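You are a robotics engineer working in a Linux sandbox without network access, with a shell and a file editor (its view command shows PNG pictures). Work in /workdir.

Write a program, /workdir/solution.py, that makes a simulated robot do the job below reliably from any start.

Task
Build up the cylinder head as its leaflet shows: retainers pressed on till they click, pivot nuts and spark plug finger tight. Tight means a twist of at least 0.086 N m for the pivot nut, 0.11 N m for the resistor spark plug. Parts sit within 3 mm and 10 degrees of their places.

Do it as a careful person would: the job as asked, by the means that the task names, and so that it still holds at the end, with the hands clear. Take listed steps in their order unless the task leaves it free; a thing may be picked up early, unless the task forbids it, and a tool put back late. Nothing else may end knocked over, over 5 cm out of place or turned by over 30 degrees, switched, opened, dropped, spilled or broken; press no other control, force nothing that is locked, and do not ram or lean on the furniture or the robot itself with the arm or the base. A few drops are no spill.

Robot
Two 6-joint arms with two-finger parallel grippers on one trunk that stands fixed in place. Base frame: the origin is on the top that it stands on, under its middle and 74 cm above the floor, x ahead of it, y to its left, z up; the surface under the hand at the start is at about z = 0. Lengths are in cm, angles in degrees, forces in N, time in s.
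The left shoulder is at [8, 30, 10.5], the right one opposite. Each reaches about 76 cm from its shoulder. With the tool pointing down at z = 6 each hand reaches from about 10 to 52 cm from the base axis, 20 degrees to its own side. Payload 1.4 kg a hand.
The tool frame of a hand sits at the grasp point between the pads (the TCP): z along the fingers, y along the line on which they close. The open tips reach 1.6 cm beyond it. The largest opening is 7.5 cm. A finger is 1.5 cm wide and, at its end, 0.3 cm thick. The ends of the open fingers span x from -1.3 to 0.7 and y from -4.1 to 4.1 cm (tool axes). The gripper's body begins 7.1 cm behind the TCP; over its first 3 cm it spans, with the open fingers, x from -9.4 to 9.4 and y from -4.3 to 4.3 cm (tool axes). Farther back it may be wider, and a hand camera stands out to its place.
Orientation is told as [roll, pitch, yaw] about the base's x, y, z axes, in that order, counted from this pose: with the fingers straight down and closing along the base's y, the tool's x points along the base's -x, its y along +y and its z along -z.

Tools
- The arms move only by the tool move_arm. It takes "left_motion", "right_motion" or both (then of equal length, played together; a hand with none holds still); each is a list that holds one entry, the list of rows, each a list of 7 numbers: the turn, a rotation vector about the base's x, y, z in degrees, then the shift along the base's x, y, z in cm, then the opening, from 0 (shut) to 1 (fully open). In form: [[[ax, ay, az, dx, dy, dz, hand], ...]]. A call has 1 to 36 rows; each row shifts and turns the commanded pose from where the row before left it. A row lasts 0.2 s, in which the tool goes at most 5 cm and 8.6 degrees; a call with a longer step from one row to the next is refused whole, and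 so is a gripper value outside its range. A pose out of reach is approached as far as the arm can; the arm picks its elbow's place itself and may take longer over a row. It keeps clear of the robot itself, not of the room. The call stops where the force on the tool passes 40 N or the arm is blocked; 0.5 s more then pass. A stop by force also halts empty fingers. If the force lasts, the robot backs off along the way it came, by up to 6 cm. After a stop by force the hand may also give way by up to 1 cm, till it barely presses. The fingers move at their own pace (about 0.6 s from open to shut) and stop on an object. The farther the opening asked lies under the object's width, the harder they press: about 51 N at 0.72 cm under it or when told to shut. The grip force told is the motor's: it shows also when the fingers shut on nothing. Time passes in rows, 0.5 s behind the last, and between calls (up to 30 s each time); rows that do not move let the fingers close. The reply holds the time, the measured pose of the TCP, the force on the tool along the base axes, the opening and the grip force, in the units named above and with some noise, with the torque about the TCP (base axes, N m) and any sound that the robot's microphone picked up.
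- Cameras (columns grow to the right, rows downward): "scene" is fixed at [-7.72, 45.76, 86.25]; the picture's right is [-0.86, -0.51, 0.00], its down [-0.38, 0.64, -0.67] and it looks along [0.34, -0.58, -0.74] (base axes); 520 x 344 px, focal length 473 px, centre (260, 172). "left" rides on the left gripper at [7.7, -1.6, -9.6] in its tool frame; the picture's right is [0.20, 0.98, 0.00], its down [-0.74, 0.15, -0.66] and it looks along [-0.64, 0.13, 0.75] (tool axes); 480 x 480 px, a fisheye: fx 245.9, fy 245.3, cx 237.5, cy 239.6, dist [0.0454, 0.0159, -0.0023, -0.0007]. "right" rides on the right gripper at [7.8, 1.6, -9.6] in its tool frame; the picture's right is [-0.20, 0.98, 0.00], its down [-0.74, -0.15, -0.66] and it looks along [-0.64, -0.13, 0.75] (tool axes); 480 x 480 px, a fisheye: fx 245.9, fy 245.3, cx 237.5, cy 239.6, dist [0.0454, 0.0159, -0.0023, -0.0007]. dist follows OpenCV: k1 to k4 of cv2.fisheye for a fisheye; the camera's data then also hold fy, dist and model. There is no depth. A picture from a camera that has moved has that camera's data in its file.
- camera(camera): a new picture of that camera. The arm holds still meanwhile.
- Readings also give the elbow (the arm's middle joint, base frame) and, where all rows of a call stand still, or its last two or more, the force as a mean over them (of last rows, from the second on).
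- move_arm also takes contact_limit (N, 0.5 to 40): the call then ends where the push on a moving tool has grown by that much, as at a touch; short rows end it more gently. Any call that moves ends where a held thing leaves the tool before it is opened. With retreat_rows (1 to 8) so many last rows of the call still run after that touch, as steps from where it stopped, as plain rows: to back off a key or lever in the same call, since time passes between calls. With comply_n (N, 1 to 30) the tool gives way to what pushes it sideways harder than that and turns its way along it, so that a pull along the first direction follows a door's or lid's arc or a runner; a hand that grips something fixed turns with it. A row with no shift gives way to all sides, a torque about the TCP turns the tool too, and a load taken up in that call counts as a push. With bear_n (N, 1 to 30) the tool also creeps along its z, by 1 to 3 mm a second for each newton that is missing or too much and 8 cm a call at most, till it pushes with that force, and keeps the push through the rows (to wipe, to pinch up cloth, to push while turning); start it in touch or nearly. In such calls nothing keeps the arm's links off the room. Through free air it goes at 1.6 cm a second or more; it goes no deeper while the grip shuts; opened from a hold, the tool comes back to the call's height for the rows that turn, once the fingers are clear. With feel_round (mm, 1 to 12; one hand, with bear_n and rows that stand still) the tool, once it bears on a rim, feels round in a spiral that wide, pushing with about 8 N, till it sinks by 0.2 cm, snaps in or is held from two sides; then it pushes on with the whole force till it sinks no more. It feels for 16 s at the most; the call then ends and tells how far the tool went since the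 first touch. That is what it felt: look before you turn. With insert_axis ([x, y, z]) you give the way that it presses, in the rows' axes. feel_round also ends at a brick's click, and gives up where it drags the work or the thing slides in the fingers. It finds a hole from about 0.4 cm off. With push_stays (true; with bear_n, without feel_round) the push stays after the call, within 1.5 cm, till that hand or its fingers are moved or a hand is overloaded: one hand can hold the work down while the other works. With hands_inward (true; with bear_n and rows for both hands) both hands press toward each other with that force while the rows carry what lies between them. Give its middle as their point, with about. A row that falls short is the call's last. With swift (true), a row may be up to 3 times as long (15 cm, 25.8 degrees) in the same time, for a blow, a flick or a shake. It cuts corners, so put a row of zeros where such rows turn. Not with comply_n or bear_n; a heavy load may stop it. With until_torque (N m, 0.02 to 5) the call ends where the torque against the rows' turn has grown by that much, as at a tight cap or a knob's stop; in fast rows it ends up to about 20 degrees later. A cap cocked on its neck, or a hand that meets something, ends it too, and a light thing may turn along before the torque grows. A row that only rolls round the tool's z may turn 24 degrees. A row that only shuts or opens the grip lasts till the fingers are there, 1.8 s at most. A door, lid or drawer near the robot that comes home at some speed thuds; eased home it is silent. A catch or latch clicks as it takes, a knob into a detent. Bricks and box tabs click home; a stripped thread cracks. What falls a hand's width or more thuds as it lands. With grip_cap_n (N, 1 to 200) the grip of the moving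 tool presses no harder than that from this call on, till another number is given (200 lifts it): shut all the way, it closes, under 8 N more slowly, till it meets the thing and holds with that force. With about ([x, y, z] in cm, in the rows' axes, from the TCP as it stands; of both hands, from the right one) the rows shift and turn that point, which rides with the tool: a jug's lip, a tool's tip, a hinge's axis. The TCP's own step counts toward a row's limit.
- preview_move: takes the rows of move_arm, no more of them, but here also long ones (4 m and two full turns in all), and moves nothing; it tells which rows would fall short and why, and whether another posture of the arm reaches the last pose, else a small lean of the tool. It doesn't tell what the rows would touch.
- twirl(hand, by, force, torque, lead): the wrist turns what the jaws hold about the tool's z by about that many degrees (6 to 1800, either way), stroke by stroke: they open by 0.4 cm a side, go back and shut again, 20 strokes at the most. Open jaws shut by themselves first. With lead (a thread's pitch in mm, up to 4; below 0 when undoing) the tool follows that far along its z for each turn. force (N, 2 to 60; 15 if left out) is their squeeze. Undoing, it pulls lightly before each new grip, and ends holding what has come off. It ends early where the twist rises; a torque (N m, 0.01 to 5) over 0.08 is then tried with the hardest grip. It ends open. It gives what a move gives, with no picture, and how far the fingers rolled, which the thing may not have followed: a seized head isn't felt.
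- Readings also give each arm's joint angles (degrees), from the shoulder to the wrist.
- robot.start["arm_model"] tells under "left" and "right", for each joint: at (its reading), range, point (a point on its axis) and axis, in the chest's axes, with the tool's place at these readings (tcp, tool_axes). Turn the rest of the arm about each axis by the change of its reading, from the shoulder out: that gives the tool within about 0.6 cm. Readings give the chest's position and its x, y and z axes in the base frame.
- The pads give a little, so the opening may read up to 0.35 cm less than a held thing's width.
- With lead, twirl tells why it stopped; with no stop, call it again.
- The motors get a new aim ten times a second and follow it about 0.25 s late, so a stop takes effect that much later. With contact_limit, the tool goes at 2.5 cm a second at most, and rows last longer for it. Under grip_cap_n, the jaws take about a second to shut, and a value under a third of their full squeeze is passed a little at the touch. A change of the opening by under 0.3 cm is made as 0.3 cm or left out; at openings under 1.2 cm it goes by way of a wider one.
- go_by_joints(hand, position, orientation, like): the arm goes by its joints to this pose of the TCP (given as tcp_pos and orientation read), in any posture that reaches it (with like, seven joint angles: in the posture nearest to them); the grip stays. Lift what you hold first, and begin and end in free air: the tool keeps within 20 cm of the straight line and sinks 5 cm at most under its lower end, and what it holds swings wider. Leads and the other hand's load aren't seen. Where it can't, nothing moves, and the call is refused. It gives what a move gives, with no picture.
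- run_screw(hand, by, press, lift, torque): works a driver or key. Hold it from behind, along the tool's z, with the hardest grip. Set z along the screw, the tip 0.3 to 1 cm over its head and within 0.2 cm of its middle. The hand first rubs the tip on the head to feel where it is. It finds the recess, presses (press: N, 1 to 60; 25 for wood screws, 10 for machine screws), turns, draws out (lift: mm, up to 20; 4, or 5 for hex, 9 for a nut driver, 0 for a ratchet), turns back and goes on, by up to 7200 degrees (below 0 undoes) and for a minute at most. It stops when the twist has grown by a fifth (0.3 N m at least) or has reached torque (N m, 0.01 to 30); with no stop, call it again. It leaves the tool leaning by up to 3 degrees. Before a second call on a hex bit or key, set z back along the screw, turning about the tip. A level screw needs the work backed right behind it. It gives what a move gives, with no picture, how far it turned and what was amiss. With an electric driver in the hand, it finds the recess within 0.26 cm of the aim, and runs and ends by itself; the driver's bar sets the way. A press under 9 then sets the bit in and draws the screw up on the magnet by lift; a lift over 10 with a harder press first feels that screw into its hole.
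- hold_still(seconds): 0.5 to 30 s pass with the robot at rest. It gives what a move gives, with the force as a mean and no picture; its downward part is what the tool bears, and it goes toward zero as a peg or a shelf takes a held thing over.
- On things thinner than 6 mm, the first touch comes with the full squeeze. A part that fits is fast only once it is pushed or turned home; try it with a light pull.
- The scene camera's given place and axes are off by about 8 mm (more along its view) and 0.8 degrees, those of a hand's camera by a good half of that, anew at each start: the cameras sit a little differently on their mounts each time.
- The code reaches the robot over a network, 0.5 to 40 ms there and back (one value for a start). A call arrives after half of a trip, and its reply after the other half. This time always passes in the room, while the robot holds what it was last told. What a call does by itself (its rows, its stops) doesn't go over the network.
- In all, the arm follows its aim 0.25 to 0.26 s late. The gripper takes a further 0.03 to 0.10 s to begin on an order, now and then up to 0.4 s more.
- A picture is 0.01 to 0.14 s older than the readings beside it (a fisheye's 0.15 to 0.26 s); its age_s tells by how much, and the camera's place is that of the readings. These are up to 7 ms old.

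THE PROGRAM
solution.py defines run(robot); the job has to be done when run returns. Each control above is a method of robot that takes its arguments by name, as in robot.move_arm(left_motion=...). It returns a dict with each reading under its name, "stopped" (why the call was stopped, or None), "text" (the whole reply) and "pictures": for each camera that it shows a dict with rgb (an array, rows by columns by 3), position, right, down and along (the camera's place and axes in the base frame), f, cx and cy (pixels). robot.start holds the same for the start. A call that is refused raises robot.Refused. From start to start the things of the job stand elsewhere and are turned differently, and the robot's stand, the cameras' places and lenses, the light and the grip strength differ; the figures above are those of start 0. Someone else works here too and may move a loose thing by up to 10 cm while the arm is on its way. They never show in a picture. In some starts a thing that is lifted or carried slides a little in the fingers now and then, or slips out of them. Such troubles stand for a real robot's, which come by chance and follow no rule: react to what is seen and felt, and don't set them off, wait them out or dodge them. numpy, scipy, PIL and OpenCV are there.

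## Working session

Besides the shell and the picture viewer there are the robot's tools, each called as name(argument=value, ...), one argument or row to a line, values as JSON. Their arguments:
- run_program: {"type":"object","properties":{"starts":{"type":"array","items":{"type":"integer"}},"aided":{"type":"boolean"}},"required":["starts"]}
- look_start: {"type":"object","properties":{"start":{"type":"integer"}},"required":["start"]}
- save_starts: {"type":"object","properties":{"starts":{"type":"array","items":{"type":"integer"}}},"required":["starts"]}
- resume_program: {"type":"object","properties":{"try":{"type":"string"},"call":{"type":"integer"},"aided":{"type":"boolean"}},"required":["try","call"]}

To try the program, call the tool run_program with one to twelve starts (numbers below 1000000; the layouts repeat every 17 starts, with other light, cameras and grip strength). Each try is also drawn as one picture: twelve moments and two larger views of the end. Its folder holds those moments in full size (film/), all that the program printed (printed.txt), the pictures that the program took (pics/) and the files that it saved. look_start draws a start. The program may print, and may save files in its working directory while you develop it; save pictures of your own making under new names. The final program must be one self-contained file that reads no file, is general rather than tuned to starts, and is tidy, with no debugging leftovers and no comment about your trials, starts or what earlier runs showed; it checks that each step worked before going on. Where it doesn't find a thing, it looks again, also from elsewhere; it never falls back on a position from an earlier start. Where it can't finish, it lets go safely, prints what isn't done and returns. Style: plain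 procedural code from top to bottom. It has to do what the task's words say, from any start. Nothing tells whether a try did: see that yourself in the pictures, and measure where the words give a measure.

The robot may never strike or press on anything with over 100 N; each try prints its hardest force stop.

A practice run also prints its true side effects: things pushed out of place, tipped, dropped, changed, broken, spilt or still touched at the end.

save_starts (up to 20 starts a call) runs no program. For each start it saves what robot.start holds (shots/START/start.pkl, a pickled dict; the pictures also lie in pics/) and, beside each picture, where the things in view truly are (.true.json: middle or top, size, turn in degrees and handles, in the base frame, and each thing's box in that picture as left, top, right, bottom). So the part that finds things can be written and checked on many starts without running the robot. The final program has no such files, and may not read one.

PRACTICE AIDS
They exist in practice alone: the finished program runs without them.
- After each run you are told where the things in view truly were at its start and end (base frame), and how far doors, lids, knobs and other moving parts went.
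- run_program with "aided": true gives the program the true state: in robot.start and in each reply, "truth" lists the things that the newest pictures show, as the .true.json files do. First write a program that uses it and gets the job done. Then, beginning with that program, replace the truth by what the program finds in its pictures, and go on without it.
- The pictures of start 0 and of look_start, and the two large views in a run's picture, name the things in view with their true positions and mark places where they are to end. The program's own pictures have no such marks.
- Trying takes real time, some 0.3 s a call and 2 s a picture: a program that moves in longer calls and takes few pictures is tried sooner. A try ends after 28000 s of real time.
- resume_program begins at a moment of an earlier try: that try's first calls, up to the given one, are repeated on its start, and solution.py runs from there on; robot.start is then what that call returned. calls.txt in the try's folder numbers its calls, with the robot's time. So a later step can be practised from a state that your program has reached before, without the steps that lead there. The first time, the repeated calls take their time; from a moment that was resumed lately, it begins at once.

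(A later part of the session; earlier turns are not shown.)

```bash
cd /workdir && ls && wc -l src/* && cat build.sh && cat src/a_base.py src/b_shapes.py
```

```text
__pycache__
ba.py
ba_fing.pkl
ba_fing.py
ba_head.pkl
ba_head.py
ba_parts.py
bb.py
build.sh
cal1.pkl
cal1.py
cal2.py
ck
core.py
crop.py
dev.py
dv.py
dv_old.py
dv_old2.py
ed.py
first.py
hand3.pkl
kin.py
models.py
mont.py
p1.txt
p2.txt
pics
pr.sh
pv.py
rp.py
runs
sfm0.pkl
sfm0.py
shots
show.py
solution.py
springs.pkl
src
src_029
src_030
src_old
start0
sv.py
t1.py
t10.py
t11.py
t12.py
t13.py
t14.py
t15.py
t16.py
t17.py
t2.py
t3.py
t4.py
t5.py
t6.py
t7.py
t8.py
t9.py
t_blue.py
t_body.py
t_coil.py
t_col.py
t_hand.py
t_hand2.py
t_hand3.py
t_hand4.py
t_head.py
t_head2.py
t_lag.py
t_leaf.py
t_level.py
t_plan.py
t_rim.py
t_seen.py
t_spring.py
t_spring2.py
t_spring3.py
t_spring4.py
t_spring5.py
t_tight.py
t_watch.py
v
vis.py
zoom.py
  191 src/a_base.py
  197 src/b_shapes.py
  283 src/c_see.py
  207 src/d_move.py
  168 src/e_find.py
  164 src/e_survey.py
  108 src/f_plan.py
  232 src/g_handle.py
  223 src/h_fit.py
 1773 total
#!/bin/bash
cd /workdir && cat src/[a-z]_*.py > core.py
"""Builds up the cylinder head as its leaflet shows.

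Lengths are in cm and angles in degrees. A pose is a 4 x 4 matrix.
"""
from functools import lru_cache
from itertools import product

import cv2
import numpy as np
from numpy.linalg import inv, norm
from scipy.spatial import ConvexHull, cKDTree

HANDS = ("left", "right")
JOB = {}
ARM = {}
THINGS = []


# ---------------------------------------------------------------- poses

def at(x=0.0, y=0.0, z=0.0):
    pose = np.tile(np.eye(4), np.broadcast(x, y, z).shape + (1, 1))
    pose[..., 0, 3], pose[..., 1, 3], pose[..., 2, 3] = x, y, z
    return pose


def about(axis, angle):
    i, j = (axis + 1) % 3, (axis + 2) % 3
    cos, sin = np.cos(np.radians(angle)), np.sin(np.radians(angle))
    pose = np.tile(np.eye(4), np.shape(angle) + (1, 1))
    pose[..., i, i], pose[..., i, j], pose[..., j, i], pose[..., j, j] = cos, -sin, sin, cos
    return pose


def rx(angle):
    return about(0, angle)


def ry(angle):
    return about(1, angle)


def rz(angle):
    return about(2, angle)


def from_step(step):
    """The pose of a shift and a rotation vector."""
    pose = at(*step[:3])
    pose[:3, :3] = cv2.Rodrigues(np.radians(step[3:]))[0]
    return pose


def to_step(pose):
    return np.r_[pose[:3, 3], np.degrees(cv2.Rodrigues(pose[:3, :3].copy())[0][:, 0])]


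def from_axes(position, axes):
    u, _, v = np.linalg.svd(np.array(axes, float).T)
    pose = at(*position)
    pose[:3, :3] = u @ v
    return pose


def carry(pose, points):
    return np.asarray(points) @ pose[..., :3, :3].swapaxes(-1, -2) + pose[..., None, :3, 3]


def unit(vectors):
    return vectors / (norm(vectors, axis=-1, keepdims=True) + 1e-12)


def thinned(points, gap):
    return points[np.unique((points / gap).round(), axis=0, return_index=True)[1]]


def between(start, end, count):
    """Poses along the straight way from start (left out) to end."""
    step = to_step(inv(start) @ end)
    return np.array([start @ from_step(step * k / count) for k in range(1, count + 1)])


def downward(yaw, lean=0.0):
    """Fingers down and leaning away from the camera's side by lean, the whole turned by yaw."""
    return rz(yaw) @ ry(180 - np.asarray(lean))


# ---------------------------------------------------------------- the arms' geometry

def learn_arm(hand, start):
    """Reduces the arm's model to a base, three links in a plane and a wrist."""
    model, used = start["arm_model"][hand], [0, 1, 3, 4, 5, 6]
    chest = np.array(start["chest position"])
    points, axes = np.array(model["point"])[used] + chest, unit(np.array(model["axis"])[used])
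    tool = from_axes(model["tcp"] + chest, model["tool_axes"])
    wrist = points[4] + axes[4] * np.linalg.lstsq(np.c_[axes[4], -axes[5]], points[5] - points[4], rcond=None)[0][0]
    outward = unit(np.array([axes[1, 1], -axes[1, 0]]))
    plane = np.array([[(p[:2] - points[0, :2]) @ outward, p[2]] for p in (*points[1:4], wrist)])
    arm = ARM[hand] = dict(base=points[0, :2], shoulder=plane[0], links=norm(np.diff(plane, axis=0), axis=1),
                           tip=at(*carry(inv(tool), [wrist])[0] * -1), grip=1.0, held=None)
    sign = np.sign([axes[0, 2], 1, 1, 1, axes[4] @ np.r_[outward, 0], axes[5] @ tool[:3, 2]])
    limits = read_joints(hand, tool)[:, None] + sign[:, None] * (np.array(model["range"]) - np.c_[model["at"]])[used]
    arm["limits"] = np.sort(limits, axis=1)


def read_pose(hand, joints):
    """The tool's pose as the robot reckons it from its joints."""
    arm, joints = ARM[hand], np.asarray(joints)
    slopes = np.cumsum(joints[..., 1:4], axis=-1)
    out = arm["shoulder"][0] + np.sin(np.radians(slopes)) @ arm["links"]
    up = arm["shoulder"][1] + np.cos(np.radians(slopes)) @ arm["links"]
    return (at(*arm["base"]) @ rz(joints[..., 0]) @ at(out, 0, up) @ ry(slopes[..., 2])
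            @ rx(-joints[..., 4]) @ rz(joints[..., 5]) @ arm["tip"])


def read_joints(hand, pose):
    """The inverse of read_pose; not a number where the pose is too far."""
    arm = ARM[hand]
    wrist = at(*-arm["base"]) @ pose @ inv(arm["tip"])
    yaw = np.arctan2(wrist[..., 1, 3], wrist[..., 0, 3])
    wrist = rz(-np.degrees(yaw)) @ wrist
    slope = np.arctan2(wrist[..., 0, 2], wrist[..., 2, 2]) % (2 * np.pi)
    level = ry(-np.degrees(slope)) @ wrist
    upper, fore, last = arm["links"]
    out = wrist[..., 0, 3] - last * np.sin(slope) - arm["shoulder"][0]
    up = wrist[..., 2, 3] - last * np.cos(slope) - arm["shoulder"][1]
    cos = (out ** 2 + up ** 2 - upper ** 2 - fore ** 2) / (2 * upper * fore)
    elbow = np.arccos(np.where(abs(cos) < 1, cos, np.nan))
    shoulder = np.arctan2(out, up) - np.arctan2(fore * np.sin(elbow), upper + fore * np.cos(elbow))
    return np.degrees(np.stack([yaw, shoulder, elbow, slope - shoulder - elbow, np.arcsin(wrist[..., 1, 2].clip(-1, 1)),
                                np.arctan2(-level[..., 0, 1], level[..., 0, 0])], axis=-1))


def errors_of(hand, state):
    """An arm's joint offsets, base error and tool error in the calibration's state."""
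    own = state[18 * HANDS.index(hand):]
    base = at(*ARM[hand]["base"])
    return own[:6], base @ from_step(own[6:12]) @ inv(base), from_step(own[12:18])


def true_pose(hand, joints, state=None):
    offsets, base, tool = errors_of(hand, JOB["state"] if state is None else state)
    return base @ read_pose(hand, joints + offsets) @ tool


def joints_for(hand, pose):
    offsets, base, tool = errors_of(hand, JOB["state"])
    return read_joints(hand, inv(base) @ pose @ inv(tool)) - offsets


def leeway(hand, joints):
    """How far the joints are from the nearest of their limits."""
    limits = ARM[hand]["limits"]
    return np.nan_to_num(np.minimum(joints - limits[:, 0], limits[:, 1] - joints).min(axis=-1), nan=-99)


def within_limits(hand, joints):
    return np.clip(joints, ARM[hand]["limits"][:, 0] + 0.2, ARM[hand]["limits"][:, 1] - 0.2)


def other_than(hand):
    return HANDS[hand == "left"]


def joints_now(hand):
    roll, pitch, yaw = JOB["reply"][hand + "_orientation"]
    return read_joints(hand, at(*JOB["reply"][hand + "_tcp_pos"]) @ rz(yaw) @ ry(pitch) @ rx(roll) @ ry(180))


def tool_now(hand):
    return true_pose(hand, joints_now(hand))


def width_now(hand):
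    return JOB["reply"][hand + "_grip_width"]


def head_pose(state=None):
    x, y, yaw = (JOB["state"] if state is None else state)[36:]
    return at(x, y) @ rz(yaw)


def calibrate(misfit, weight):
    """Takes one more measurement into the estimate of both arms' errors and the head's place."""
    before, state = JOB["state"], JOB["state"].copy()
    for _ in range(3):
        now = misfit(state)
        slope = np.array([misfit(state + 1e-3 * e) - now for e in np.eye(len(state))]).T * 1e3
        known = JOB["known"] + slope.T @ weight @ slope
        state = state - np.linalg.solve(known, slope.T @ weight @ now + JOB["known"] @ (state - before))
    JOB.update(state=state, known=known)


# ---------------------------------------------------------------- shapes

UNSEEN, ANY, DARK, GREY, STEEL, BRASS, PALE = range(7)
DECK = 8.42
STUD_TOP = 13.94
SIDES = (-2.1, 2.1)
VALVE_X, ROD_X, PLUG_X = -2.5, 2.0, -7.2
ROD_LENGTH = 11.5
PITCH = 0.125
ROD_HOLES = (-2.2, 2.2)
MOUNT = {
    "left": from_axes([7.8, -1.6, -9.65], [[0.203, 0.979, 0], [-0.738, 0.153, -0.657], [-0.643, 0.133, 0.754]]),
    "right": from_axes([7.8, 1.6, -9.65], [[-0.203, 0.979, 0], [-0.738, -0.153, -0.657], [-0.643, -0.133, 0.754]]),
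}


def ring(radius, z, x=0.0, y=0.0, corners=20):
    angle = np.arange(corners) * 2 * np.pi / corners
    return np.c_[x + radius * np.cos(angle), y + radius * np.sin(angle), np.full(corners, z)]


def drum(radius, low, high, x=0.0, y=0.0, corners=20):
    return np.r_[ring(radius, low, x, y, corners), ring(radius, high, x, y, corners)]


def block(x0, x1, y0, y1, z0, z1):
    return np.array([[x, y, z] for x in (x0, x1) for y in (y0, y1) for z in (z0, z1)], float)


def rounded(x0, x1, half, radius, z):
    centres = [(x1 - radius, half - radius), (x0 + radius, half - radius),
               (x0 + radius, radius - half), (x1 - radius, radius - half)]
    return np.concatenate([np.roll(ring(radius, z, x, y, 24), -6 * k, axis=0)[:7] for k, (x, y) in enumerate(centres)])


def shape(solids, loops=()):
    """Convex solids (corners, look of the outline, look of the creases) and flat loops (corners, look)."""
    ends, normals, looks, owners, planes = [], [], [], [], []
    for owner, (corners, outline, crease) in enumerate(solids):
        hull = ConvexHull(corners)
        for i, neighbours in enumerate(hull.neighbors):
            for k, j in enumerate(neighbours):
                bend = hull.equations[i, :3] @ hull.equations[j, :3]
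                if j > i and bend < 0.99999:
                    ends.append(corners[np.delete(hull.simplices[i], k)])
                    normals.append(hull.equations[[i, j], :3])
                    looks.append([outline, crease if bend < 0.75 else UNSEEN])
                    owners.append(owner)
        planes.append(hull.equations[np.unique(hull.equations.round(5), axis=0, return_index=True)[1]])
    for corners, look in loops:
        normal = unit(np.cross(corners[1] - corners[0], corners[len(corners) // 2] - corners[0]))
        for pair in zip(corners, np.roll(corners, -1, axis=0)):
            ends.append(pair)
            normals.append([normal, normal])
            looks.append([UNSEEN, look])
            owners.append(-1)
    dots = np.concatenate([np.linspace(a, b, int(norm(b - a) / 0.5) + 2) for a, b in ends])
    middle = (dots.min(axis=0) + dots.max(axis=0)) / 2
    return dict(ends=np.array(ends), normals=np.array(normals), looks=np.array(looks), owners=np.array(owners),
                planes=np.concatenate(planes), firsts=np.cumsum([0] + [len(p) for p in planes[:-1]]),
                outlines=np.array([solid[1] for solid in solids]), corners=np.concatenate([s[0] for s in solids]),
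                dots=thinned(dots, 0.45),
                splits=np.cumsum([len(solid[0]) for solid in solids[:-1]], dtype=int),
                middle=middle, radius=norm(dots - middle, axis=1).max())


def head_shape():
    """Origin on the table between the studs, x toward the holes for the push rods."""
    top = rounded(-8.8, 4.4, 5.5, 1.4, DECK)
    solids = [(np.r_[top, top - [0, 0, 0.25]], UNSEEN, UNSEEN),
              (np.r_[rounded(-8.7, 4.3, 5.4, 1.4, DECK - 0.1), rounded(-8.7, 4.3, 5.4, 1.4, 2.4)], UNSEEN, UNSEEN),
              (block(-9.15, 5.1, -6.55, 6.55, 0, 1), GREY, UNSEEN)]
    loops = [(top, GREY), (ring(0.71, DECK, PLUG_X), DARK), (ring(1.3, DECK, PLUG_X, corners=28), ANY),
             (rounded(-4.19, 3.46, 4.18, 1, DECK + 0.45), ANY), (rounded(-4.61, 3.88, 4.6, 1.42, DECK + 0.45), ANY)]
    for y in SIDES:
        solids += [(drum(0.58, DECK, 12.29, 0, y), DARK, UNSEEN), (drum(0.415, 12.29, STUD_TOP, 0, y), DARK, UNSEEN),
                   (drum(0.745, DECK, 9.09, VALVE_X, y), ANY, UNSEEN), (drum(0.3, DECK, 10.5, VALVE_X, y), ANY, UNSEEN),
                   (drum(0.26, 10.5, 12.31, VALVE_X, y), ANY, UNSEEN)]
        loops.append((ring(0.418, DECK, ROD_X, y), DARK))
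    return shape(solids, loops)


def guide_shape():
    """Origin between the holes for the studs, x toward the channel."""
    solids = [(block(-0.96, 0.965, -3.31, 3.31, 0, 0.21), BRASS, UNSEEN),
              (block(0.965, 3.035, -3.31, 3.31, 1.36, 1.61), BRASS, ANY),
              (block(0.965, 1.165, -3.31, 3.31, 0, 1.36), BRASS, UNSEEN),
              (block(2.835, 3.035, -3.31, 3.31, 0, 1.36), BRASS, UNSEEN)]
    return shape(solids, [(ring(0.64, 0.21, 0, y), ANY) for y in SIDES] + [(ring(0.376, 1.61, ROD_X, y), DARK) for y in SIDES])


def rocker_shape():
    """Origin under the hole, x toward the dome for the push rod."""
    half = np.r_[ring(0.88, 0, ROD_X, corners=16)[:5], [[-1.2, 0.92, 0], [-3.06, 0.62, 0]]]
    plate = np.r_[half, half * [1, -1, 1]]
    wall = np.array([[x, y, z] for y in (0.78, 0.9)
                     for x, z in ((-1.09, 0.76), (-1.09, 1.38), (-0.72, 1.69), (0.76, 1.69), (2.01, 1.07), (2.01, 0.76))])
    lug = block(-2.95, -1.92, 0.38, 0.62, 0, 0.49)
    solids = [np.r_[plate + [0, 0, 0.49], plate + [0, 0, 0.76]], wall, wall * [1, -1, 1], lug, lug * [1, -1, 1],
              np.r_[ring(0.57, 0.76, ROD_X), ring(0.43, 1.04, ROD_X), ring(0.17, 1.19, ROD_X)], drum(0.66, 0.1, 0.49, ROD_X)]
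    pad = block(-3.03, -2.03, -0.45, 0.45, 0.79, 0.79)[[0, 4, 6, 2]]
    return shape([(corners, STEEL, UNSEEN) for corners in solids], [(ring(0.43, 0.76), DARK), (pad, ANY)])


def rod_shape():
    end = np.r_[ring(0.1, 0.02, corners=12), ring(0.23, 0.1, corners=12), ring(0.3, 0.3, corners=12)]
    return shape([(np.r_[end, [0, 0, ROD_LENGTH] - end], ANY, UNSEEN)])


@lru_cache(None)
def coil_shape(phase):
    """The gleam along a spring's wire: six turns, of which the outer ones are closed."""
    turn = np.arange(0, 2161, 30)
    height = np.interp(turn, [0, 260, 400, 1760, 1900, 2160], [0.11, 0.23, 0.4, 2.6, 2.77, 2.89])
    cuts = carry(rz(turn + phase) @ at(1.03, 0, height) @ rx(90), ring(0.09, 0, corners=6))
    form = shape([(np.r_[first, last], PALE, UNSEEN) for first, last in zip(cuts, cuts[1:])])
    lengthwise = norm(form["ends"][:, 0] - form["ends"][:, 1], axis=1) > 0.3
    return dict(form, **{key: form[key][lengthwise] for key in ("ends", "normals", "looks", "owners")})


def leaflet_shape():
    """An easel of card; x points away from the reader."""
    corners = np.array([[x, y, z] for y in (-21.15, 21.15) for x, z in ((-9.62, 0.08), (5.2, 26.45), (9.6, 0))])
    form = shape([(corners, UNSEEN, UNSEEN)], [(corners[[0, 1, 4, 3]], GREY)])
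    front = np.linspace(np.linspace(corners[0], corners[1], 20), np.linspace(corners[3], corners[4], 20), 29)
    return dict(form, dots=np.r_[form["dots"], front.reshape(-1, 3)])


SHAPES = {
    "head": head_shape(),
    "leaflet": leaflet_shape(),
    "shoulder": shape([(block(-3.6, 3.6, -10, 10, 0, 0.8), UNSEEN, UNSEEN), (drum(5.2, 0, 14), UNSEEN, UNSEEN),
                       (drum(7.4, 8, 16), UNSEEN, UNSEEN)]),
    "mast": shape([(drum(5.4, 0, 3.5), UNSEEN, UNSEEN), (drum(3.2, 0, 8), UNSEEN, UNSEEN),
                   (drum(5.2, 8, 50, corners=12), UNSEEN, UNSEEN)]),
    "link": shape([(block(-4.5, 4.5, -4.5, 4.5, -4, 30), UNSEEN, UNSEEN)]),
    "stand": shape([(block(-1.6, 1.6, -8.4, 4.05, 0, 2.6), ANY, ANY), (block(-1.58, 1.58, -9.55, 5.2, 0, 0.1), ANY, UNSEEN)],
                   [(ring(0.37, 2.6, 0, y), DARK) for y in ROD_HOLES] + [(ring(0.7, 2.6, 0, -6.6), DARK)]),
    "guide": guide_shape(),
    "rocker": rocker_shape(),
    "rod": rod_shape(),
    "spring": shape([(drum(1.08, 0.03, 2.97), GREY, UNSEEN)]),
    "retainer": shape([(np.r_[drum(1.09, 0.54, 0.84), drum(1.03, 0.48, 0.9)], BRASS, UNSEEN), (drum(0.68, 0, 0.5), BRASS, UNSEEN)],
                      [(ring(0.35, 0.9), ANY)]),
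    "nut": shape([(carry(rz(30), drum(0.866, 1.16, 2.36, corners=6)), BRASS, ANY),
                  (np.r_[ring(0.57, 0), drum(0.665, 0.3, 1.16)], BRASS, UNSEEN)],
                 [(ring(0.425, 0)[::-1], DARK), (ring(0.425, 2.36), DARK)]),
    "plug": shape([(drum(0.69, 0, 1.19), DARK, UNSEEN), (drum(1.015, 1.19, 1.95), ANY, UNSEEN),
                   (drum(1.03, 1.95, 3.05), UNSEEN, UNSEEN), (np.r_[ring(0.65, 3.05), ring(0.59, 6.38)], PALE, UNSEEN),
                   (drum(0.23, 6.38, 7.3), ANY, UNSEEN)]),
}


@lru_cache(128)
def hand_shape(width):
    """The gripper in the tool's frame at an opening, with its camera."""
    def section(z, front, back, inner, outer, outer_back):
        return np.array([[front, inner, z], [front, outer, z], [back, inner, z], [back, outer_back, z]])

    tip, middle = section(1.455, 0.603, -0.575, 0.008, 0.289, 0.289), section(-0.943, 0.561, -2.654, 0.069, 0.707, 0.5)
    root = section(-5.1, 0.632, -6.469, 0.36, 2.339, 1.5)
    finger = [(np.r_[tip, middle], DARK), (np.r_[middle, root], DARK), (block(-6, 0.9, 0.1, 2.6, -7.4, -4.8), UNSEEN)]
    solids = [((corners + [0, width / 2, 0]) * [1, side, 1], look, UNSEEN) for side in (1, -1) for corners, look in finger]
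    return shape(solids + [(block(-9.4, 0.6, -4.6, 4.6, -10, -6.6), UNSEEN, UNSEEN),
                           (drum(2.833, -17, -9.8, -4.4, corners=40), DARK, UNSEEN)])


# ---------------------------------------------------------------- the parts and their places

ALONG, ACROSS, ROUND = (0, 180), (90, 270), np.arange(0, 360, 15)

# rests: how a part lies on the table. grips: where the pads meet it in its first rest, the tool's turns, the width
# and how far the pads' point lies beyond the tool's; the first grip is the one to fit it with. gates: the heights at
# which it may catch on its way down. seat: the height at which it is let go.
PARTS = {
    "guide": dict(name="push rod guide", brass=True, places=[(0, 0)], turns=[0], rests=[at()], force=35,
                  grips=[((1.9, 0, 1), ALONG, 6.62, 0.9)] + [((2, y, 1.1), ACROSS, 2.1, 0.9) for y in (-2.2, 0, 2.2)],
                  gates=(13.95, 12.35, 9.05), seat=8.45),
    "spring": dict(name="valve spring", brass=False, places=[(VALVE_X, y) for y in SIDES], turns=ROUND, rests=[at()], force=20,
                   grips=[((0, 0, 2.1), ROUND, 2.1, 0.9)], gates=(12.3, 9.1), seat=8.45),
    "retainer": dict(name="spring retainer", brass=True, places=[(VALVE_X, y) for y in SIDES], turns=ROUND, rests=[at()], force=35,
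                     grips=[((0, 0, 0.7), ROUND, 2.2, 1.15)], gates=(12.3, 11.8), seat=11.2),
    "rod": dict(name="push rod", brass=False, places=[(ROD_X, y) for y in SIDES], turns=ROUND, rests=[], force=35,
                grips=[((0, 0, 10.6), ROUND, 0.6, 0.9)], gates=(10.05, 8.42, 4.6), seat=3.8),
    "rocker": dict(name="rocker arm", brass=False, places=[(0, y) for y in SIDES], turns=[0], rests=[at()], force=35,
                   grips=[((0.2, 0, 1.1), ALONG, 1.94, 0.9), ((1.7, 0, 0.75), ALONG, 1.8, 0.9),
                          ((-1.5, 0, 0.7), ALONG, 1.8, 0.9), ((-0.1, 0, 0.7), ACROSS, 5.95, 0.9)],
                   gates=(13.8, 12.75), seat=12.1),
    "nut": dict(name="pivot nut", brass=True, places=[(0, y) for y in SIDES], turns=ROUND, rests=[at(z=0.75) @ ry(90)], force=35,
                grips=[((1.75, 0, 0.75), ALONG, 1.73, 1.15), ((1.18, 0, 0.75), ACROSS, 2.36, 1.15)],
                gates=(14.0,), seat=13.5, hexagon=1.85, tight=12.8, twist=0.14),
    "plug": dict(name="spark plug", brass=False, places=[(PLUG_X, 0)], turns=ROUND, rests=[at(z=0.97) @ ry(90)], force=35,
                 grips=[((2.5, 0, 0.97), ALONG, 2.17, 1.0), ((4.4, 0, 0.97), ALONG, 1.3, 1.0)],
                 gates=(8.42,), seat=7.8, hexagon=2.6, tight=7.3, twist=0.18),
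}
```

```bash
cd /workdir && cat src/c_see.py src/d_move.py
```

```text
# ---------------------------------------------------------------- fitting shapes to the hand cameras' pictures

def to_pixels(view, points):
    radius = np.hypot(points[:, 0], points[:, 1]) + 1e-12
    angle = np.arctan2(radius, points[:, 2]).clip(0, 1.9)
    bent = angle * np.polyval([*view["dist"][::-1], 1], angle ** 2)
    return points[:, :2] * (bent / radius)[:, None] * [view["f"], view["fy"]] + [view["cx"], view["cy"]]


def to_rays(view, pixels):
    flat = (np.asarray(pixels, float) - [view["cx"], view["cy"]]) / [view["f"], view["fy"]]
    angle = bent = norm(flat, axis=1)
    for _ in range(8):
        angle = bent / np.polyval([*view["dist"][::-1], 1], angle ** 2)
    return np.c_[unit(flat) * np.sin(angle)[:, None], np.cos(angle)]


def in_picture(view, pixels):
    return (pixels > 4).all(axis=1) & (pixels < 475).all(axis=1) & (norm(pixels - [view["cx"], view["cy"]], axis=1) < 272)


def crossed(form, eye, points, grow=-0.02, far=1.0):
    """Which of a shape's solids lie on the line of sight to each point."""
    near = form["planes"][:, :3] @ eye + form["planes"][:, 3] - grow
    fall = near - (points @ form["planes"][:, :3].T + form["planes"][:, 3] - grow)
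    cut = near / np.where(abs(fall) < 1e-9, 1e-9, fall)
    enter = np.maximum.reduceat(np.where(fall > 0, cut, np.where(near > 0, np.inf, 0)), form["firsts"], axis=1)
    leave = np.minimum.reduceat(np.where(fall < 0, cut, far), form["firsts"], axis=1)
    return enter < np.minimum(leave, far)


def unhidden(points, screens):
    """Which points (camera's frame) no screen hides. A screen is a shape, its pose and a margin."""
    free, rays = np.ones(len(points), bool), unit(points)
    for form, pose, margin in screens:
        back, middle = inv(pose), carry(pose, [form["middle"]])[0]
        near = free & (norm(middle - rays * (rays @ middle).clip(0)[:, None], axis=1) < form["radius"] + 2 * abs(margin))
        if near.any():
            free[near] = ~crossed(form, back[:3, 3], carry(back, points[near]), margin).any(axis=1)
    return free


def edge_points(view, form, pose, screens, gap):
    """Points along the edges that a shape shows at a pose in the camera's frame, gap pixels apart."""
    eye, (first, last) = inv(pose)[:3, 3], form["ends"].swapaxes(0, 1)
    facing = np.einsum("ekj,ej->ek", form["normals"], eye - first) > 0
    outline = facing[:, 0] != facing[:, 1]
    looks = np.where(outline, form["looks"][:, 0], np.where(facing[:, 0], form["looks"][:, 1], UNSEEN))
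    edges = np.flatnonzero(looks)
    lengths = norm(to_pixels(view, carry(pose, first[edges])) - to_pixels(view, carry(pose, last[edges])), axis=1) / gap
    marks = np.r_[0, np.cumsum(lengths)]
    along = np.arange(0.5, marks[-1])
    which = np.searchsorted(marks, along) - 1
    edges = edges[which]
    points = first[edges] + ((along - marks[which]) / lengths[which])[:, None] * (last - first)[edges]
    pixels = to_pixels(view, carry(pose, points))
    keep = in_picture(view, pixels) & unhidden(carry(pose, points), [(form, pose, -0.02), *screens])
    edges, points, pixels = edges[keep], points[keep], pixels[keep]
    ways = unit(last - first)[edges]
    normals = unit(to_pixels(view, carry(pose, points + 0.01 * ways)) - pixels)[:, ::-1] * [-1, 1]
    outward = np.where(form["owners"][edges, None] < 0, np.cross(ways, form["normals"][edges, 0]), form["normals"][edges].sum(axis=1))
    normals *= np.sign(((to_pixels(view, carry(pose, points + 0.01 * outward)) - pixels) * normals).sum(axis=1) + 1e-12)[:, None]
    behind = crossed(form, eye, carry(inv(pose), to_rays(view, pixels + 0.8 * normals)), 0, 1e3)
    keep = ~((behind & (form["outlines"] == looks[edges, None])).any(axis=1) & outline[edges] & (looks[edges] != ANY))
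    return dict(points=points[keep], pixels=pixels[keep], normals=normals[keep], looks=looks[edges][keep])


def edge_strength(view, edge, reach):
    """How much the picture resembles each point's edge, every half pixel along its normal."""
    steps = np.arange(-reach - 1, reach + 1.01, 0.5)
    colour = 0
    for side in (-1, 0, 1):
        spots = (edge["pixels"] + side * edge["normals"][:, ::-1] * [1, -1])[:, None] + steps[:, None] * edge["normals"][:, None]
        colour = colour + cv2.remap(view["image"], spots.astype(np.float32), None, cv2.INTER_LINEAR, borderMode=cv2.BORDER_REPLICATE) / 3
    rise, level = colour[:, 3:-1] - colour[:, 1:-3], (colour[:, 4:] + colour[:, :-4]) / 2 + 15
    lighter = rise.mean(axis=2) / level.mean(axis=2)
    bluer = rise[..., 2] / level[..., 2] - rise[..., 0] / level[..., 0]
    looks = edge["looks"][:, None]
    dark, grey = lighter.clip(0), 2 * (-bluer).clip(0)
    strengths = {DARK: dark, GREY: grey, STEEL: np.hypot(0.6 * dark, grey), BRASS: np.hypot(2 * bluer.clip(0), 0.5 * lighter),
                 PALE: np.hypot((-rise[..., 2] / level[..., 2]).clip(0), grey)}
    return steps[2:-2], np.select([looks == look for look in strengths], list(strengths.values()), np.hypot(lighter, 2 * bluer))


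def edge_peaks(steps, strength):
    before, middle, after = strength[:, :-2], strength[:, 1:-1], strength[:, 2:]
    peak = (middle > before) & (middle >= after) & (middle > 0.035)
    places = steps[1:-1] + 0.25 * (before - after) / np.where(peak, before - 2 * middle + after, -1)
    weights = np.where(peak, middle ** 2 / (middle ** 2 + 0.01), 0)
    best = np.argsort(-weights, axis=1)[:, :6]
    return np.take_along_axis(places, best, axis=1), np.take_along_axis(weights, best, axis=1)


def nearest_peak(places, weights, expected, blur):
    share = weights * np.exp(-0.5 * ((places - expected[:, None]) / blur) ** 2)
    total = share.sum(axis=1)
    return (share * places).sum(axis=1) / (total + 1e-9), total / (total + 0.15)


def edge_slopes(view, pose, edge):
    """How the points move along their normals as the shape shifts and turns in its own frame."""
    seen = carry(pose, edge["points"])
    slopes = np.stack([((to_pixels(view, seen + 1e-3 * pose[:3, k]) - edge["pixels"]) * edge["normals"]).sum(axis=1)
                       for k in range(3)], axis=1) * 1e3
    return np.c_[slopes, np.radians(np.cross(edge["points"], slopes))]


def fit(view, form, pose, trust, screens=(), blurs=(4, 2, 1, 0.6), prior=None, gap=2.0, others=()):
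    """Draws a shape (posed in the camera's frame) onto the picture's edges; trust weighs the prior pose.

    Others are further views, each with this camera's pose in its own frame and with its screens. Gives
    the pose, the share of its edges that were found, and the weight of what the pictures tell.
    """
    prior = pose if prior is None else prior
    for blur in blurs:
        found = []
        for picture, link, hiders in [(view, np.eye(4), screens), *others]:
            edge = edge_points(picture, form, link @ pose, hiders, gap)
            if len(edge["pixels"]) >= 8:
                found.append((*edge_peaks(*edge_strength(picture, edge, np.ceil(3 * blur + 1))), edge_slopes(picture, link @ pose, edge)))
        if not found:
            return pose, 0.0, np.zeros((6, 6))
        *peaks, slopes = map(np.concatenate, zip(*found))
        home, step = to_step(inv(pose) @ prior), np.zeros(6)
        for _ in range(10):
            places, weights = nearest_peak(*peaks, slopes @ step, blur)
            weighted = slopes.T * weights / (4 * blur ** 2)
            step = np.linalg.solve(weighted @ slopes + trust, weighted @ places + trust @ home)
        pose = pose @ from_step(step)
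    return pose, nearest_peak(*peaks, slopes @ step, 0.6)[1].mean(), weighted @ slopes


def evidence(views, form, pose):
    """How much the views, as fit takes them, speak for a pose: hidden edges count as if they were found by chance."""
    total = 0
    for view, link, screens in views:
        edge = edge_points(view, form, link @ pose, [], 1.5)
        shown = unhidden(carry(link @ pose, edge["points"]), screens)
        if shown.sum() >= 8:
            found = nearest_peak(*edge_peaks(*edge_strength(view, edge, 3)), np.zeros(len(shown)), 0.6)[1]
            total += (shown * (found - 0.35)).mean()
    return total


def shift_scores(view, edge, shifts):
    """How well the picture bears out the edges as they shift along their normals, for each row of shifts."""
    steps, strength = edge_strength(view, edge, int(abs(shifts).max()) + 2)
    strength = cv2.GaussianBlur((strength ** 2 / (strength ** 2 + 0.01)).astype(np.float32), (9, 1), 3)
    return strength[np.arange(len(strength)), ((shifts - steps[0]) * 2).round().astype(int)].mean(axis=1)


def best_shifts(view, form, pose, screens, reach, count):
    """The scores and poses to which sliding the shape across the picture, by up to reach pixels, fits it best."""
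    edge = edge_points(view, form, pose, screens, 3)
    if len(edge["pixels"]) < 8:
        return []
    grid = np.arange(-reach, reach + 0.1, 1.5)
    shifts = np.stack(np.meshgrid(grid, grid), axis=-1).reshape(-1, 2)
    scores, middle, found = shift_scores(view, edge, shifts @ edge["normals"].T), edge["pixels"].mean(axis=0), []
    for _ in range(count):
        shift = shifts[scores.argmax()]
        turn = np.degrees(np.cross(*to_rays(view, [middle, middle + shift])))
        found.append((scores.max(), from_step(np.r_[0, 0, 0, turn]) @ pose))
        scores[norm(shifts - shift, axis=1) < 6] = 0
    return found


def search(view, form, guesses, trust, screens, reach, blurs=(3, 2, 1, 0.6), count=3, gap=2.0):
    """The best fit of a shape within reach pixels of any of the guesses, as fit gives it."""
    starts = [(score, start, guess) for guess in guesses
              for score, start in (best_shifts(view, form, guess, screens, reach, count) if reach else [(0, guess)])]
    fits = [fit(view, form, start, trust, screens, blurs, guess, gap)
            for _, start, guess in sorted(starts, key=lambda start: -start[0])[:count]]
    return max(fits, key=lambda result: result[1], default=(guesses[0], 0.0, np.zeros((6, 6))))


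def within(*spreads):
    """The trust in a pose that may be off by so much along and about its own axes."""
    return np.diag(np.array(spreads, float) ** -2.0)


def trust_in(pose, *spreads):
    """The trust in a pose whose spreads are told along and about the axes of the frame that it is given in."""
    change = np.kron(np.eye(2), pose[:3, :3])
    change[:3, 3:] = np.radians(np.cross(pose[:3, 3], pose[:3, :3].T).T)
    return change.T @ within(*spreads) @ change


def view_of(hand, picture):
    other = other_than(hand)
    return dict(picture, hand=hand, image=picture["rgb"].astype(np.float32), joints=joints_now(hand), width=width_now(hand),
                other_joints=joints_now(other), other_width=width_now(other))


def look(hand):
    return view_of(hand, JOB["robot"].camera(camera=hand)["pictures"][hand])


def camera_of(view, state=None):
    return true_pose(view["hand"], view["joints"], state) @ ARM[view["hand"]]["mount"]


def find_mount(view):
    """Where the camera sits on its gripper, from a picture of the open fingers."""
    guess = inv(MOUNT[view["hand"]])
    trust = trust_in(guess, 0.4, 0.4, 0.4, 0.3, 0.3, 0.3)
    return inv(fit(view, hand_shape(round(view["width"], 1)), guess, trust, blurs=(10, 7, 4, 2, 1, 0.6))[0])


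def add_thing(kind, **facts):
    THINGS.append(dict(facts, kind=kind, shape=SHAPES[kind]))
    return THINGS[-1]


def things_of(kind):
    return [thing for thing in THINGS if thing["kind"] == kind]


def things_but(skip):
    return [thing for thing in THINGS if not any(thing is skipped for skipped in skip)]


def loose_things():
    return [thing for thing in THINGS if "merit" in thing and "on_head" not in thing]


def forget(thing):
    THINGS[:] = things_but([thing])


def middle_of(thing):
    return carry(place_of(thing), [thing["shape"]["middle"]])[0]


def place_of(thing):
    """A thing's pose in the room, or in the hand that holds it."""
    for hand in HANDS:
        if ARM[hand]["held"] is thing:
            return tool_now(hand) @ thing["in_hand"]
    return head_pose() @ thing["on_head"] if "on_head" in thing else thing["pose"]


def link_poses(hand, joints):
    shoulder = at(*ARM[hand]["base"]) @ rz(joints[0]) @ at(ARM[hand]["shoulder"][0], 0, ARM[hand]["shoulder"][1]) @ ry(joints[1])
    return shoulder, shoulder @ at(z=ARM[hand]["links"][0]) @ ry(joints[2])


def screens_in(view, skip=(), margin=0.1):
    """All that may hide something in a view."""
    hand, other, back = view["hand"], other_than(view["hand"]), inv(camera_of(view))
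    links = (*link_poses(other, view["other_joints"]), link_poses(hand, view["joints"])[0])
    return [(hand_shape(round(view["width"], 1)), inv(ARM[hand]["mount"]), 0.15 + margin / 4),
            (hand_shape(round(view["other_width"], 1)), back @ true_pose(other, view["other_joints"]), 0.1 + 1.5 * margin),
            *[(SHAPES["link"], back @ pose, margin) for pose in links],
            *[(thing["shape"], back @ place_of(thing), margin) for thing in things_but(skip)]]


def shown_share(view, form, pose, screens):
    """How much of a shape is in the picture and unhidden."""
    points = carry(pose, form["dots"])
    return (in_picture(view, to_pixels(view, points)) & unhidden(points, screens)).mean()


def learn_from(view, pose, told):
    """Calibrates the arm by the head's pose in its camera's frame."""
    weight = inv(inv(told + 1e-6 * np.eye(6)) + inv(within(0.08, 0.08, 0.08, 0.25, 0.25, 0.2)))
    calibrate(lambda state: to_step(inv(pose) @ inv(camera_of(view, state)) @ head_pose(state)), weight)


def see_head(view, reaches=(4, 12), learn=False):
    """Notes where the head is by this arm's reckoning, seeking it within so many pixels. False if the view doesn't show it."""
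    screens, guess, fits = screens_in(view, things_of("head")), inv(camera_of(view)) @ head_pose(), []
    for reach in reaches:
        if all(score < 0.6 for _, score, _ in fits):
            trust, blurs = trust_in(at(z=-10), *[0.035 * reach] * 3, *[0.12 * reach] * 3), (5, 3, 2, 1, 0.6)[2 * (reach < 10):]
            fits.append(search(view, SHAPES["head"], [guess], trust, screens, reach, blurs, gap=3))
    pose, score, told = max(fits, key=lambda result: result[1])
    if score > 0.55 and learn:
        learn_from(view, pose, told)
    ARM[view["hand"]]["head"] = camera_of(view) @ (pose if score > 0.45 else guess)
    return score > 0.55


# ---------------------------------------------------------------- moving

FRICTION = np.array([0.35, 0.55, 0.6, 0.45, 0.45, 0.38])
STIFFNESS = np.array([1.4, 1.4, 1.4, 0.17, 0.17, 0.17])  # N m a degree
FULL_OPENING = 7.5
CAMERA_BOX = shape([(carry(at(7.8, 0, -9.65) @ ry(-41), block(-1.9, 1.9, -3.5, 3.5, -3.4, 0.3)), UNSEEN, UNSEEN),
                    (block(0, 7, -2.5, 2.5, -13, -9.5), UNSEEN, UNSEEN)])


def take_command(hand):
    """Makes the commanded pose a known one: where the tool is."""
    reply = JOB["reply"]
    ARM[hand]["command"] = read_pose(hand, joints_now(hand))
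    try:
        JOB["reply"] = JOB["robot"].go_by_joints(hand=hand, position=reply[hand + "_tcp_pos"],
                                                 orientation=reply[hand + "_orientation"], like=reply[hand + "_joint angles"])
    except JOB["robot"].Refused:
        pass


def send(hand, commands, grips, **options):
    """Plays commanded poses as rows. False if the call was stopped."""
    arm, rows = ARM[hand], []
    for before, after, grip in zip([arm["command"], *commands], commands, grips):
        rows.append([*to_step(after @ inv(before))[3:], *(after - before)[:3, 3], grip])
    for first in range(0, len(rows), 36):
        part = np.array(rows[first:first + 36], float)
        reply = JOB["reply"] = JOB["robot"].move_arm(**{hand + "_motion": [part.tolist()]}, **options)
        arm.update(command=commands[first + len(part) - 1], grip=part[-1, 6])
        JOB["clicks"] += any(sound in reply["text"].partition("heard:")[2] for sound in ("snap", "click"))
        if "now the measured" in reply["text"]:
            arm["command"] = read_pose(hand, joints_now(hand))
            return False
        if reply["stopped"] or "out of reach" in reply["text"]:
            take_command(hand)
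            return False
    return True


def commands_for(hand, path):
    """Commanded poses that lead the joints along a path in spite of their friction."""
    arm, commands = ARM[hand], []
    before = joints_now(hand)
    lag = ((read_joints(hand, arm["command"]) - before) / FRICTION).clip(-1, 1)
    last = arm["command"]
    for joints in path:
        lag = (lag + (joints - before) / 0.2).clip(-1, 1)
        command, before = read_pose(hand, within_limits(hand, joints + FRICTION * lag)), joints
        step = to_step(inv(last) @ command)
        commands += list(between(last, command, int(max(norm(step[:3]) / 4.8, norm(step[3:]) / 8.4)) + 1))
        last = command
    return commands


def follow(hand, path, grip=None, **options):
    commands = commands_for(hand, path)
    return send(hand, commands + commands[-1:], [ARM[hand]["grip"] if grip is None else grip] * (len(commands) + 1), **options)


def slide(hand, pose, step=1.0, **options):
    """Takes the tool to a pose along a straight line."""
    way = to_step(inv(tool_now(hand)) @ pose)
    path = joints_for(hand, between(tool_now(hand), pose, int(max(norm(way[:3]) / step, norm(way[3:]) / 6)) + 1))
    reached = np.cumprod(leeway(hand, path) > -3) > 0
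    return reached.any() and follow(hand, path[reached], **options) and reached.all()


def lower(hand, depth):
    """Takes the commanded pose straight down, so that the tool keeps the line on which it has settled."""
    command = true_pose(hand, read_joints(hand, ARM[hand]["command"]))
    path = joints_for(hand, at(z=-np.r_[np.linspace(0, depth, int(abs(depth) / 0.35) + 2)[1:], depth]) @ command)
    path = within_limits(hand, path[np.cumprod(leeway(hand, path) > -3) > 0])
    return send(hand, read_pose(hand, path), [ARM[hand]["grip"]] * len(path))


def rise(hand, height):
    """Lifts the tool straight up, and takes the other arm away if that is in its way."""
    goal = at(z=height) @ tool_now(hand)
    for _ in range(3):
        slide(hand, goal)
        if (goal - tool_now(hand))[2, 3] < 0.8:
            return
        park(other_than(hand))


def set_grip(hand, width, rows=1, **options):
    send(hand, [ARM[hand]["command"]] * (rows + 1), [np.clip(width / FULL_OPENING, 0, 1)] * (rows + 1), **options)


def sweep(hand, start, end):
    """The joints along the straight way between two postures, a third of a fast row apart."""
    poses = read_pose(hand, np.linspace(start, end, 9))
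    steps = np.array([to_step(step) for step in inv(poses[:-1]) @ poses[1:]])
    count = 8 * max(norm(steps[:, :3], axis=1).max() / 1.2, norm(steps[:, 3:], axis=1).max() / 2.5)
    return np.linspace(start, end, int(count) + 2)[1:]


def arm_balls(hand, joints):
    """Centres of balls of 4 cm radius that cover an arm's links down to the wrist."""
    arm = ARM[hand]
    slopes = np.radians(np.cumsum(joints[..., 1:4], axis=-1))
    links = np.stack([np.sin(slopes), np.cos(slopes)], axis=-1) * arm["links"][:, None]
    shares = np.array([np.clip(t - np.arange(3), 0, 1) for t in np.r_[np.arange(0, 2.01, 0.125), 2.5, 3]])
    flat = arm["shoulder"] + shares @ links
    return carry(at(*arm["base"]) @ rz(joints[..., 0]), np.insert(flat, 1, 0, axis=-1))


def arm_dots(hand):
    """Points all round an arm, as far from it as the robot keeps its other arm."""
    dots = [ball + ring(5, z, corners=8) for ball in arm_balls(hand, joints_now(hand)) for z in (-3, 3)]
    dots += [carry(tool_now(hand), form["dots"]) for form in (hand_shape(round(width_now(hand), 1)), CAMERA_BOX)]
    dots = thinned(np.concatenate(dots), 2)
    return thinned(np.concatenate([dots + shift for shift in (*ring(3.5, 0, corners=6), (0, 0, -3.5), (0, 0, 0), (0, 0, 3.5))]), 1.5)


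def room_for(hand, skip=(), drops=(0,)):
    """Points on all that this hand has to keep clear of, with the other arm lowered by each of the drops."""
    dots = [carry(place_of(thing), thing["shape"]["dots"]) for thing in things_but([ARM[hand]["held"], *skip])]
    return cKDTree(np.concatenate(dots + [arm_dots(other_than(hand)) - [0, 0, drop] for drop in drops]))


def forms_in_hand(hand, width):
    """The shapes that ride with the tool, with their poses in it."""
    thing = ARM[hand]["held"]
    return [(hand_shape(round(width, 1)), np.eye(4)), (CAMERA_BOX, np.eye(4))] + ([(thing["shape"], thing["in_hand"])] if thing else [])


def gap_at(hand, joints, room, width, loaded=True):
    """The gap between the room and the arm, with its load or without, up to 3 cm."""
    tool, gap = true_pose(hand, joints), min(3, room.query(arm_balls(hand, joints)[7:])[0].min() - 4.5)
    for form, offset in forms_in_hand(hand, width)[:2 + loaded]:
        near = room.data[room.query_ball_point(carry(tool @ offset, [form["middle"]])[0], form["radius"] + 3)]
        near = carry(inv(tool @ offset), near)
        near = near[((near > form["corners"].min(axis=0) - 3) & (near < form["corners"].max(axis=0) + 3)).all(axis=1)]
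        gap = np.maximum.reduceat(near @ form["planes"][:, :3].T + form["planes"][:, 3], form["firsts"], axis=1).min(initial=gap)
    return gap


def height_at(hand, joints, width):
    """How high the lowest point of the hand and its load is."""
    corners = np.concatenate([carry(offset, form["corners"]) for form, offset in forms_in_hand(hand, width)])
    return carry(true_pose(hand, joints), corners)[..., 2].min(axis=-1)


def travel(hand, pose, width=None):
    """Takes the tool to a pose through free air, slowly where it is narrow. False if there is no way."""
    start, end, room = joints_now(hand), joints_for(hand, pose), room_for(hand)
    if leeway(hand, end) < 0.5:
        return False
    opening, ends = max(width_now(hand), width or 0), np.array([start, end])
    end_gaps = np.array([[gap_at(hand, joints, room, opening) for joints in ends], height_at(hand, ends, opening) - JOB["floor"]])

    def free(path):
        away = norm(true_pose(hand, path)[:, None, :3, 3] - true_pose(hand, ends)[:, :3, 3], axis=2)
        gaps, heights = np.minimum(1.5, (end_gaps[:, None] - 0.2 + 0.12 * (away - 6).clip(0)).min(axis=2))
        return ((height_at(hand, path, opening) > heights + JOB["floor"]).all()
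                and all(gap_at(hand, path[k], room, opening) > gaps[k] for k in np.argsort(np.arange(len(path)) % 5)))

    routes = [[]] if free(sweep(hand, start, end)) else []
    vias = start + (end - start) * JOB["random"].uniform(-0.1, 1.1, (200, 1))
    vias += JOB["random"].normal([0, -12, -8, -8, 0, 0], [14, 14, 14, 14, 8, 10], vias.shape)
    lifted = [joints_for(hand, at(z=height) @ tool @ ry(-lean)) for tool in (tool_now(hand), pose)
              for height, lean in ((3, 0), (6, 0), (10, 0), (7, 10), (12, 15))]
    onward, back = [], []
    for via in sorted((via for via in (*lifted, *vias) if leeway(hand, via) > 2), key=lambda via: norm(via - start) + norm(end - via)):
        if routes or not free(via[None]):
            continue
        reached, leads = free(sweep(hand, start, via)), free(sweep(hand, via, end))
        if reached and leads:
            routes = [[via]]
        elif reached:
            routes = [[via, other] for other in back[:4] if free(sweep(hand, via, other))]
            onward.append(via)
        elif leads:
            routes = [[other, via] for other in onward[:4] if free(sweep(hand, other, via))]
            back.append(via)
    if not routes:
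        return False
    postures, path = [start, *routes[0], end], []
    for first, last in zip(postures, postures[1:]):
        path += [joints for k, joints in enumerate(sweep(hand, first, last)[:-1]) if k % 3 == 2 or gap_at(hand, joints, room, opening) < 2.5]
        path += [last]
    return follow(hand, path, None if width is None else width / FULL_OPENING)


def park(hand):
    """Takes an arm out of the way, to its own side."""
    for bearing in (50, 70, 25):
        pose = at(*ARM[hand]["base"]) @ rz(bearing if hand == "left" else -bearing) @ at(24, 0, 24) @ downward(0, 25)
        if norm((pose - tool_now(hand))[:3, 3]) < 5 or travel(hand, pose):
            return


def settle(hand, pose, point=(0, 0, 0), tolerance=0.08, tries=5):
    """Brings a point that rides with the tool to where it is at this pose. The joints stick, so each try backs off first."""
    aim = goal = joints_for(hand, pose)
    rising = np.nan_to_num(joints_for(hand, at(z=0.5) @ pose) - goal)
    back = np.array([1.0, *np.clip(3 * rising[1:4], -3, 3), 1.6, 1.6])
    for attempt in range(tries):
        miss = (carry(pose, [point]) - carry(tool_now(hand), [point]))[0]
        if norm(miss * [1, 1, 0.4]) < tolerance or leeway(hand, goal) < -1:
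            break
        if not follow(hand, [aim + back * share for share in (0.5, 1, 1, 0.75, 0.5, 0.25, 0)]):
            break
        aim = goal + (aim - goal + (goal - joints_now(hand)) * (0.8 if attempt == 0 else 0.5)).clip(-2, 2)
```

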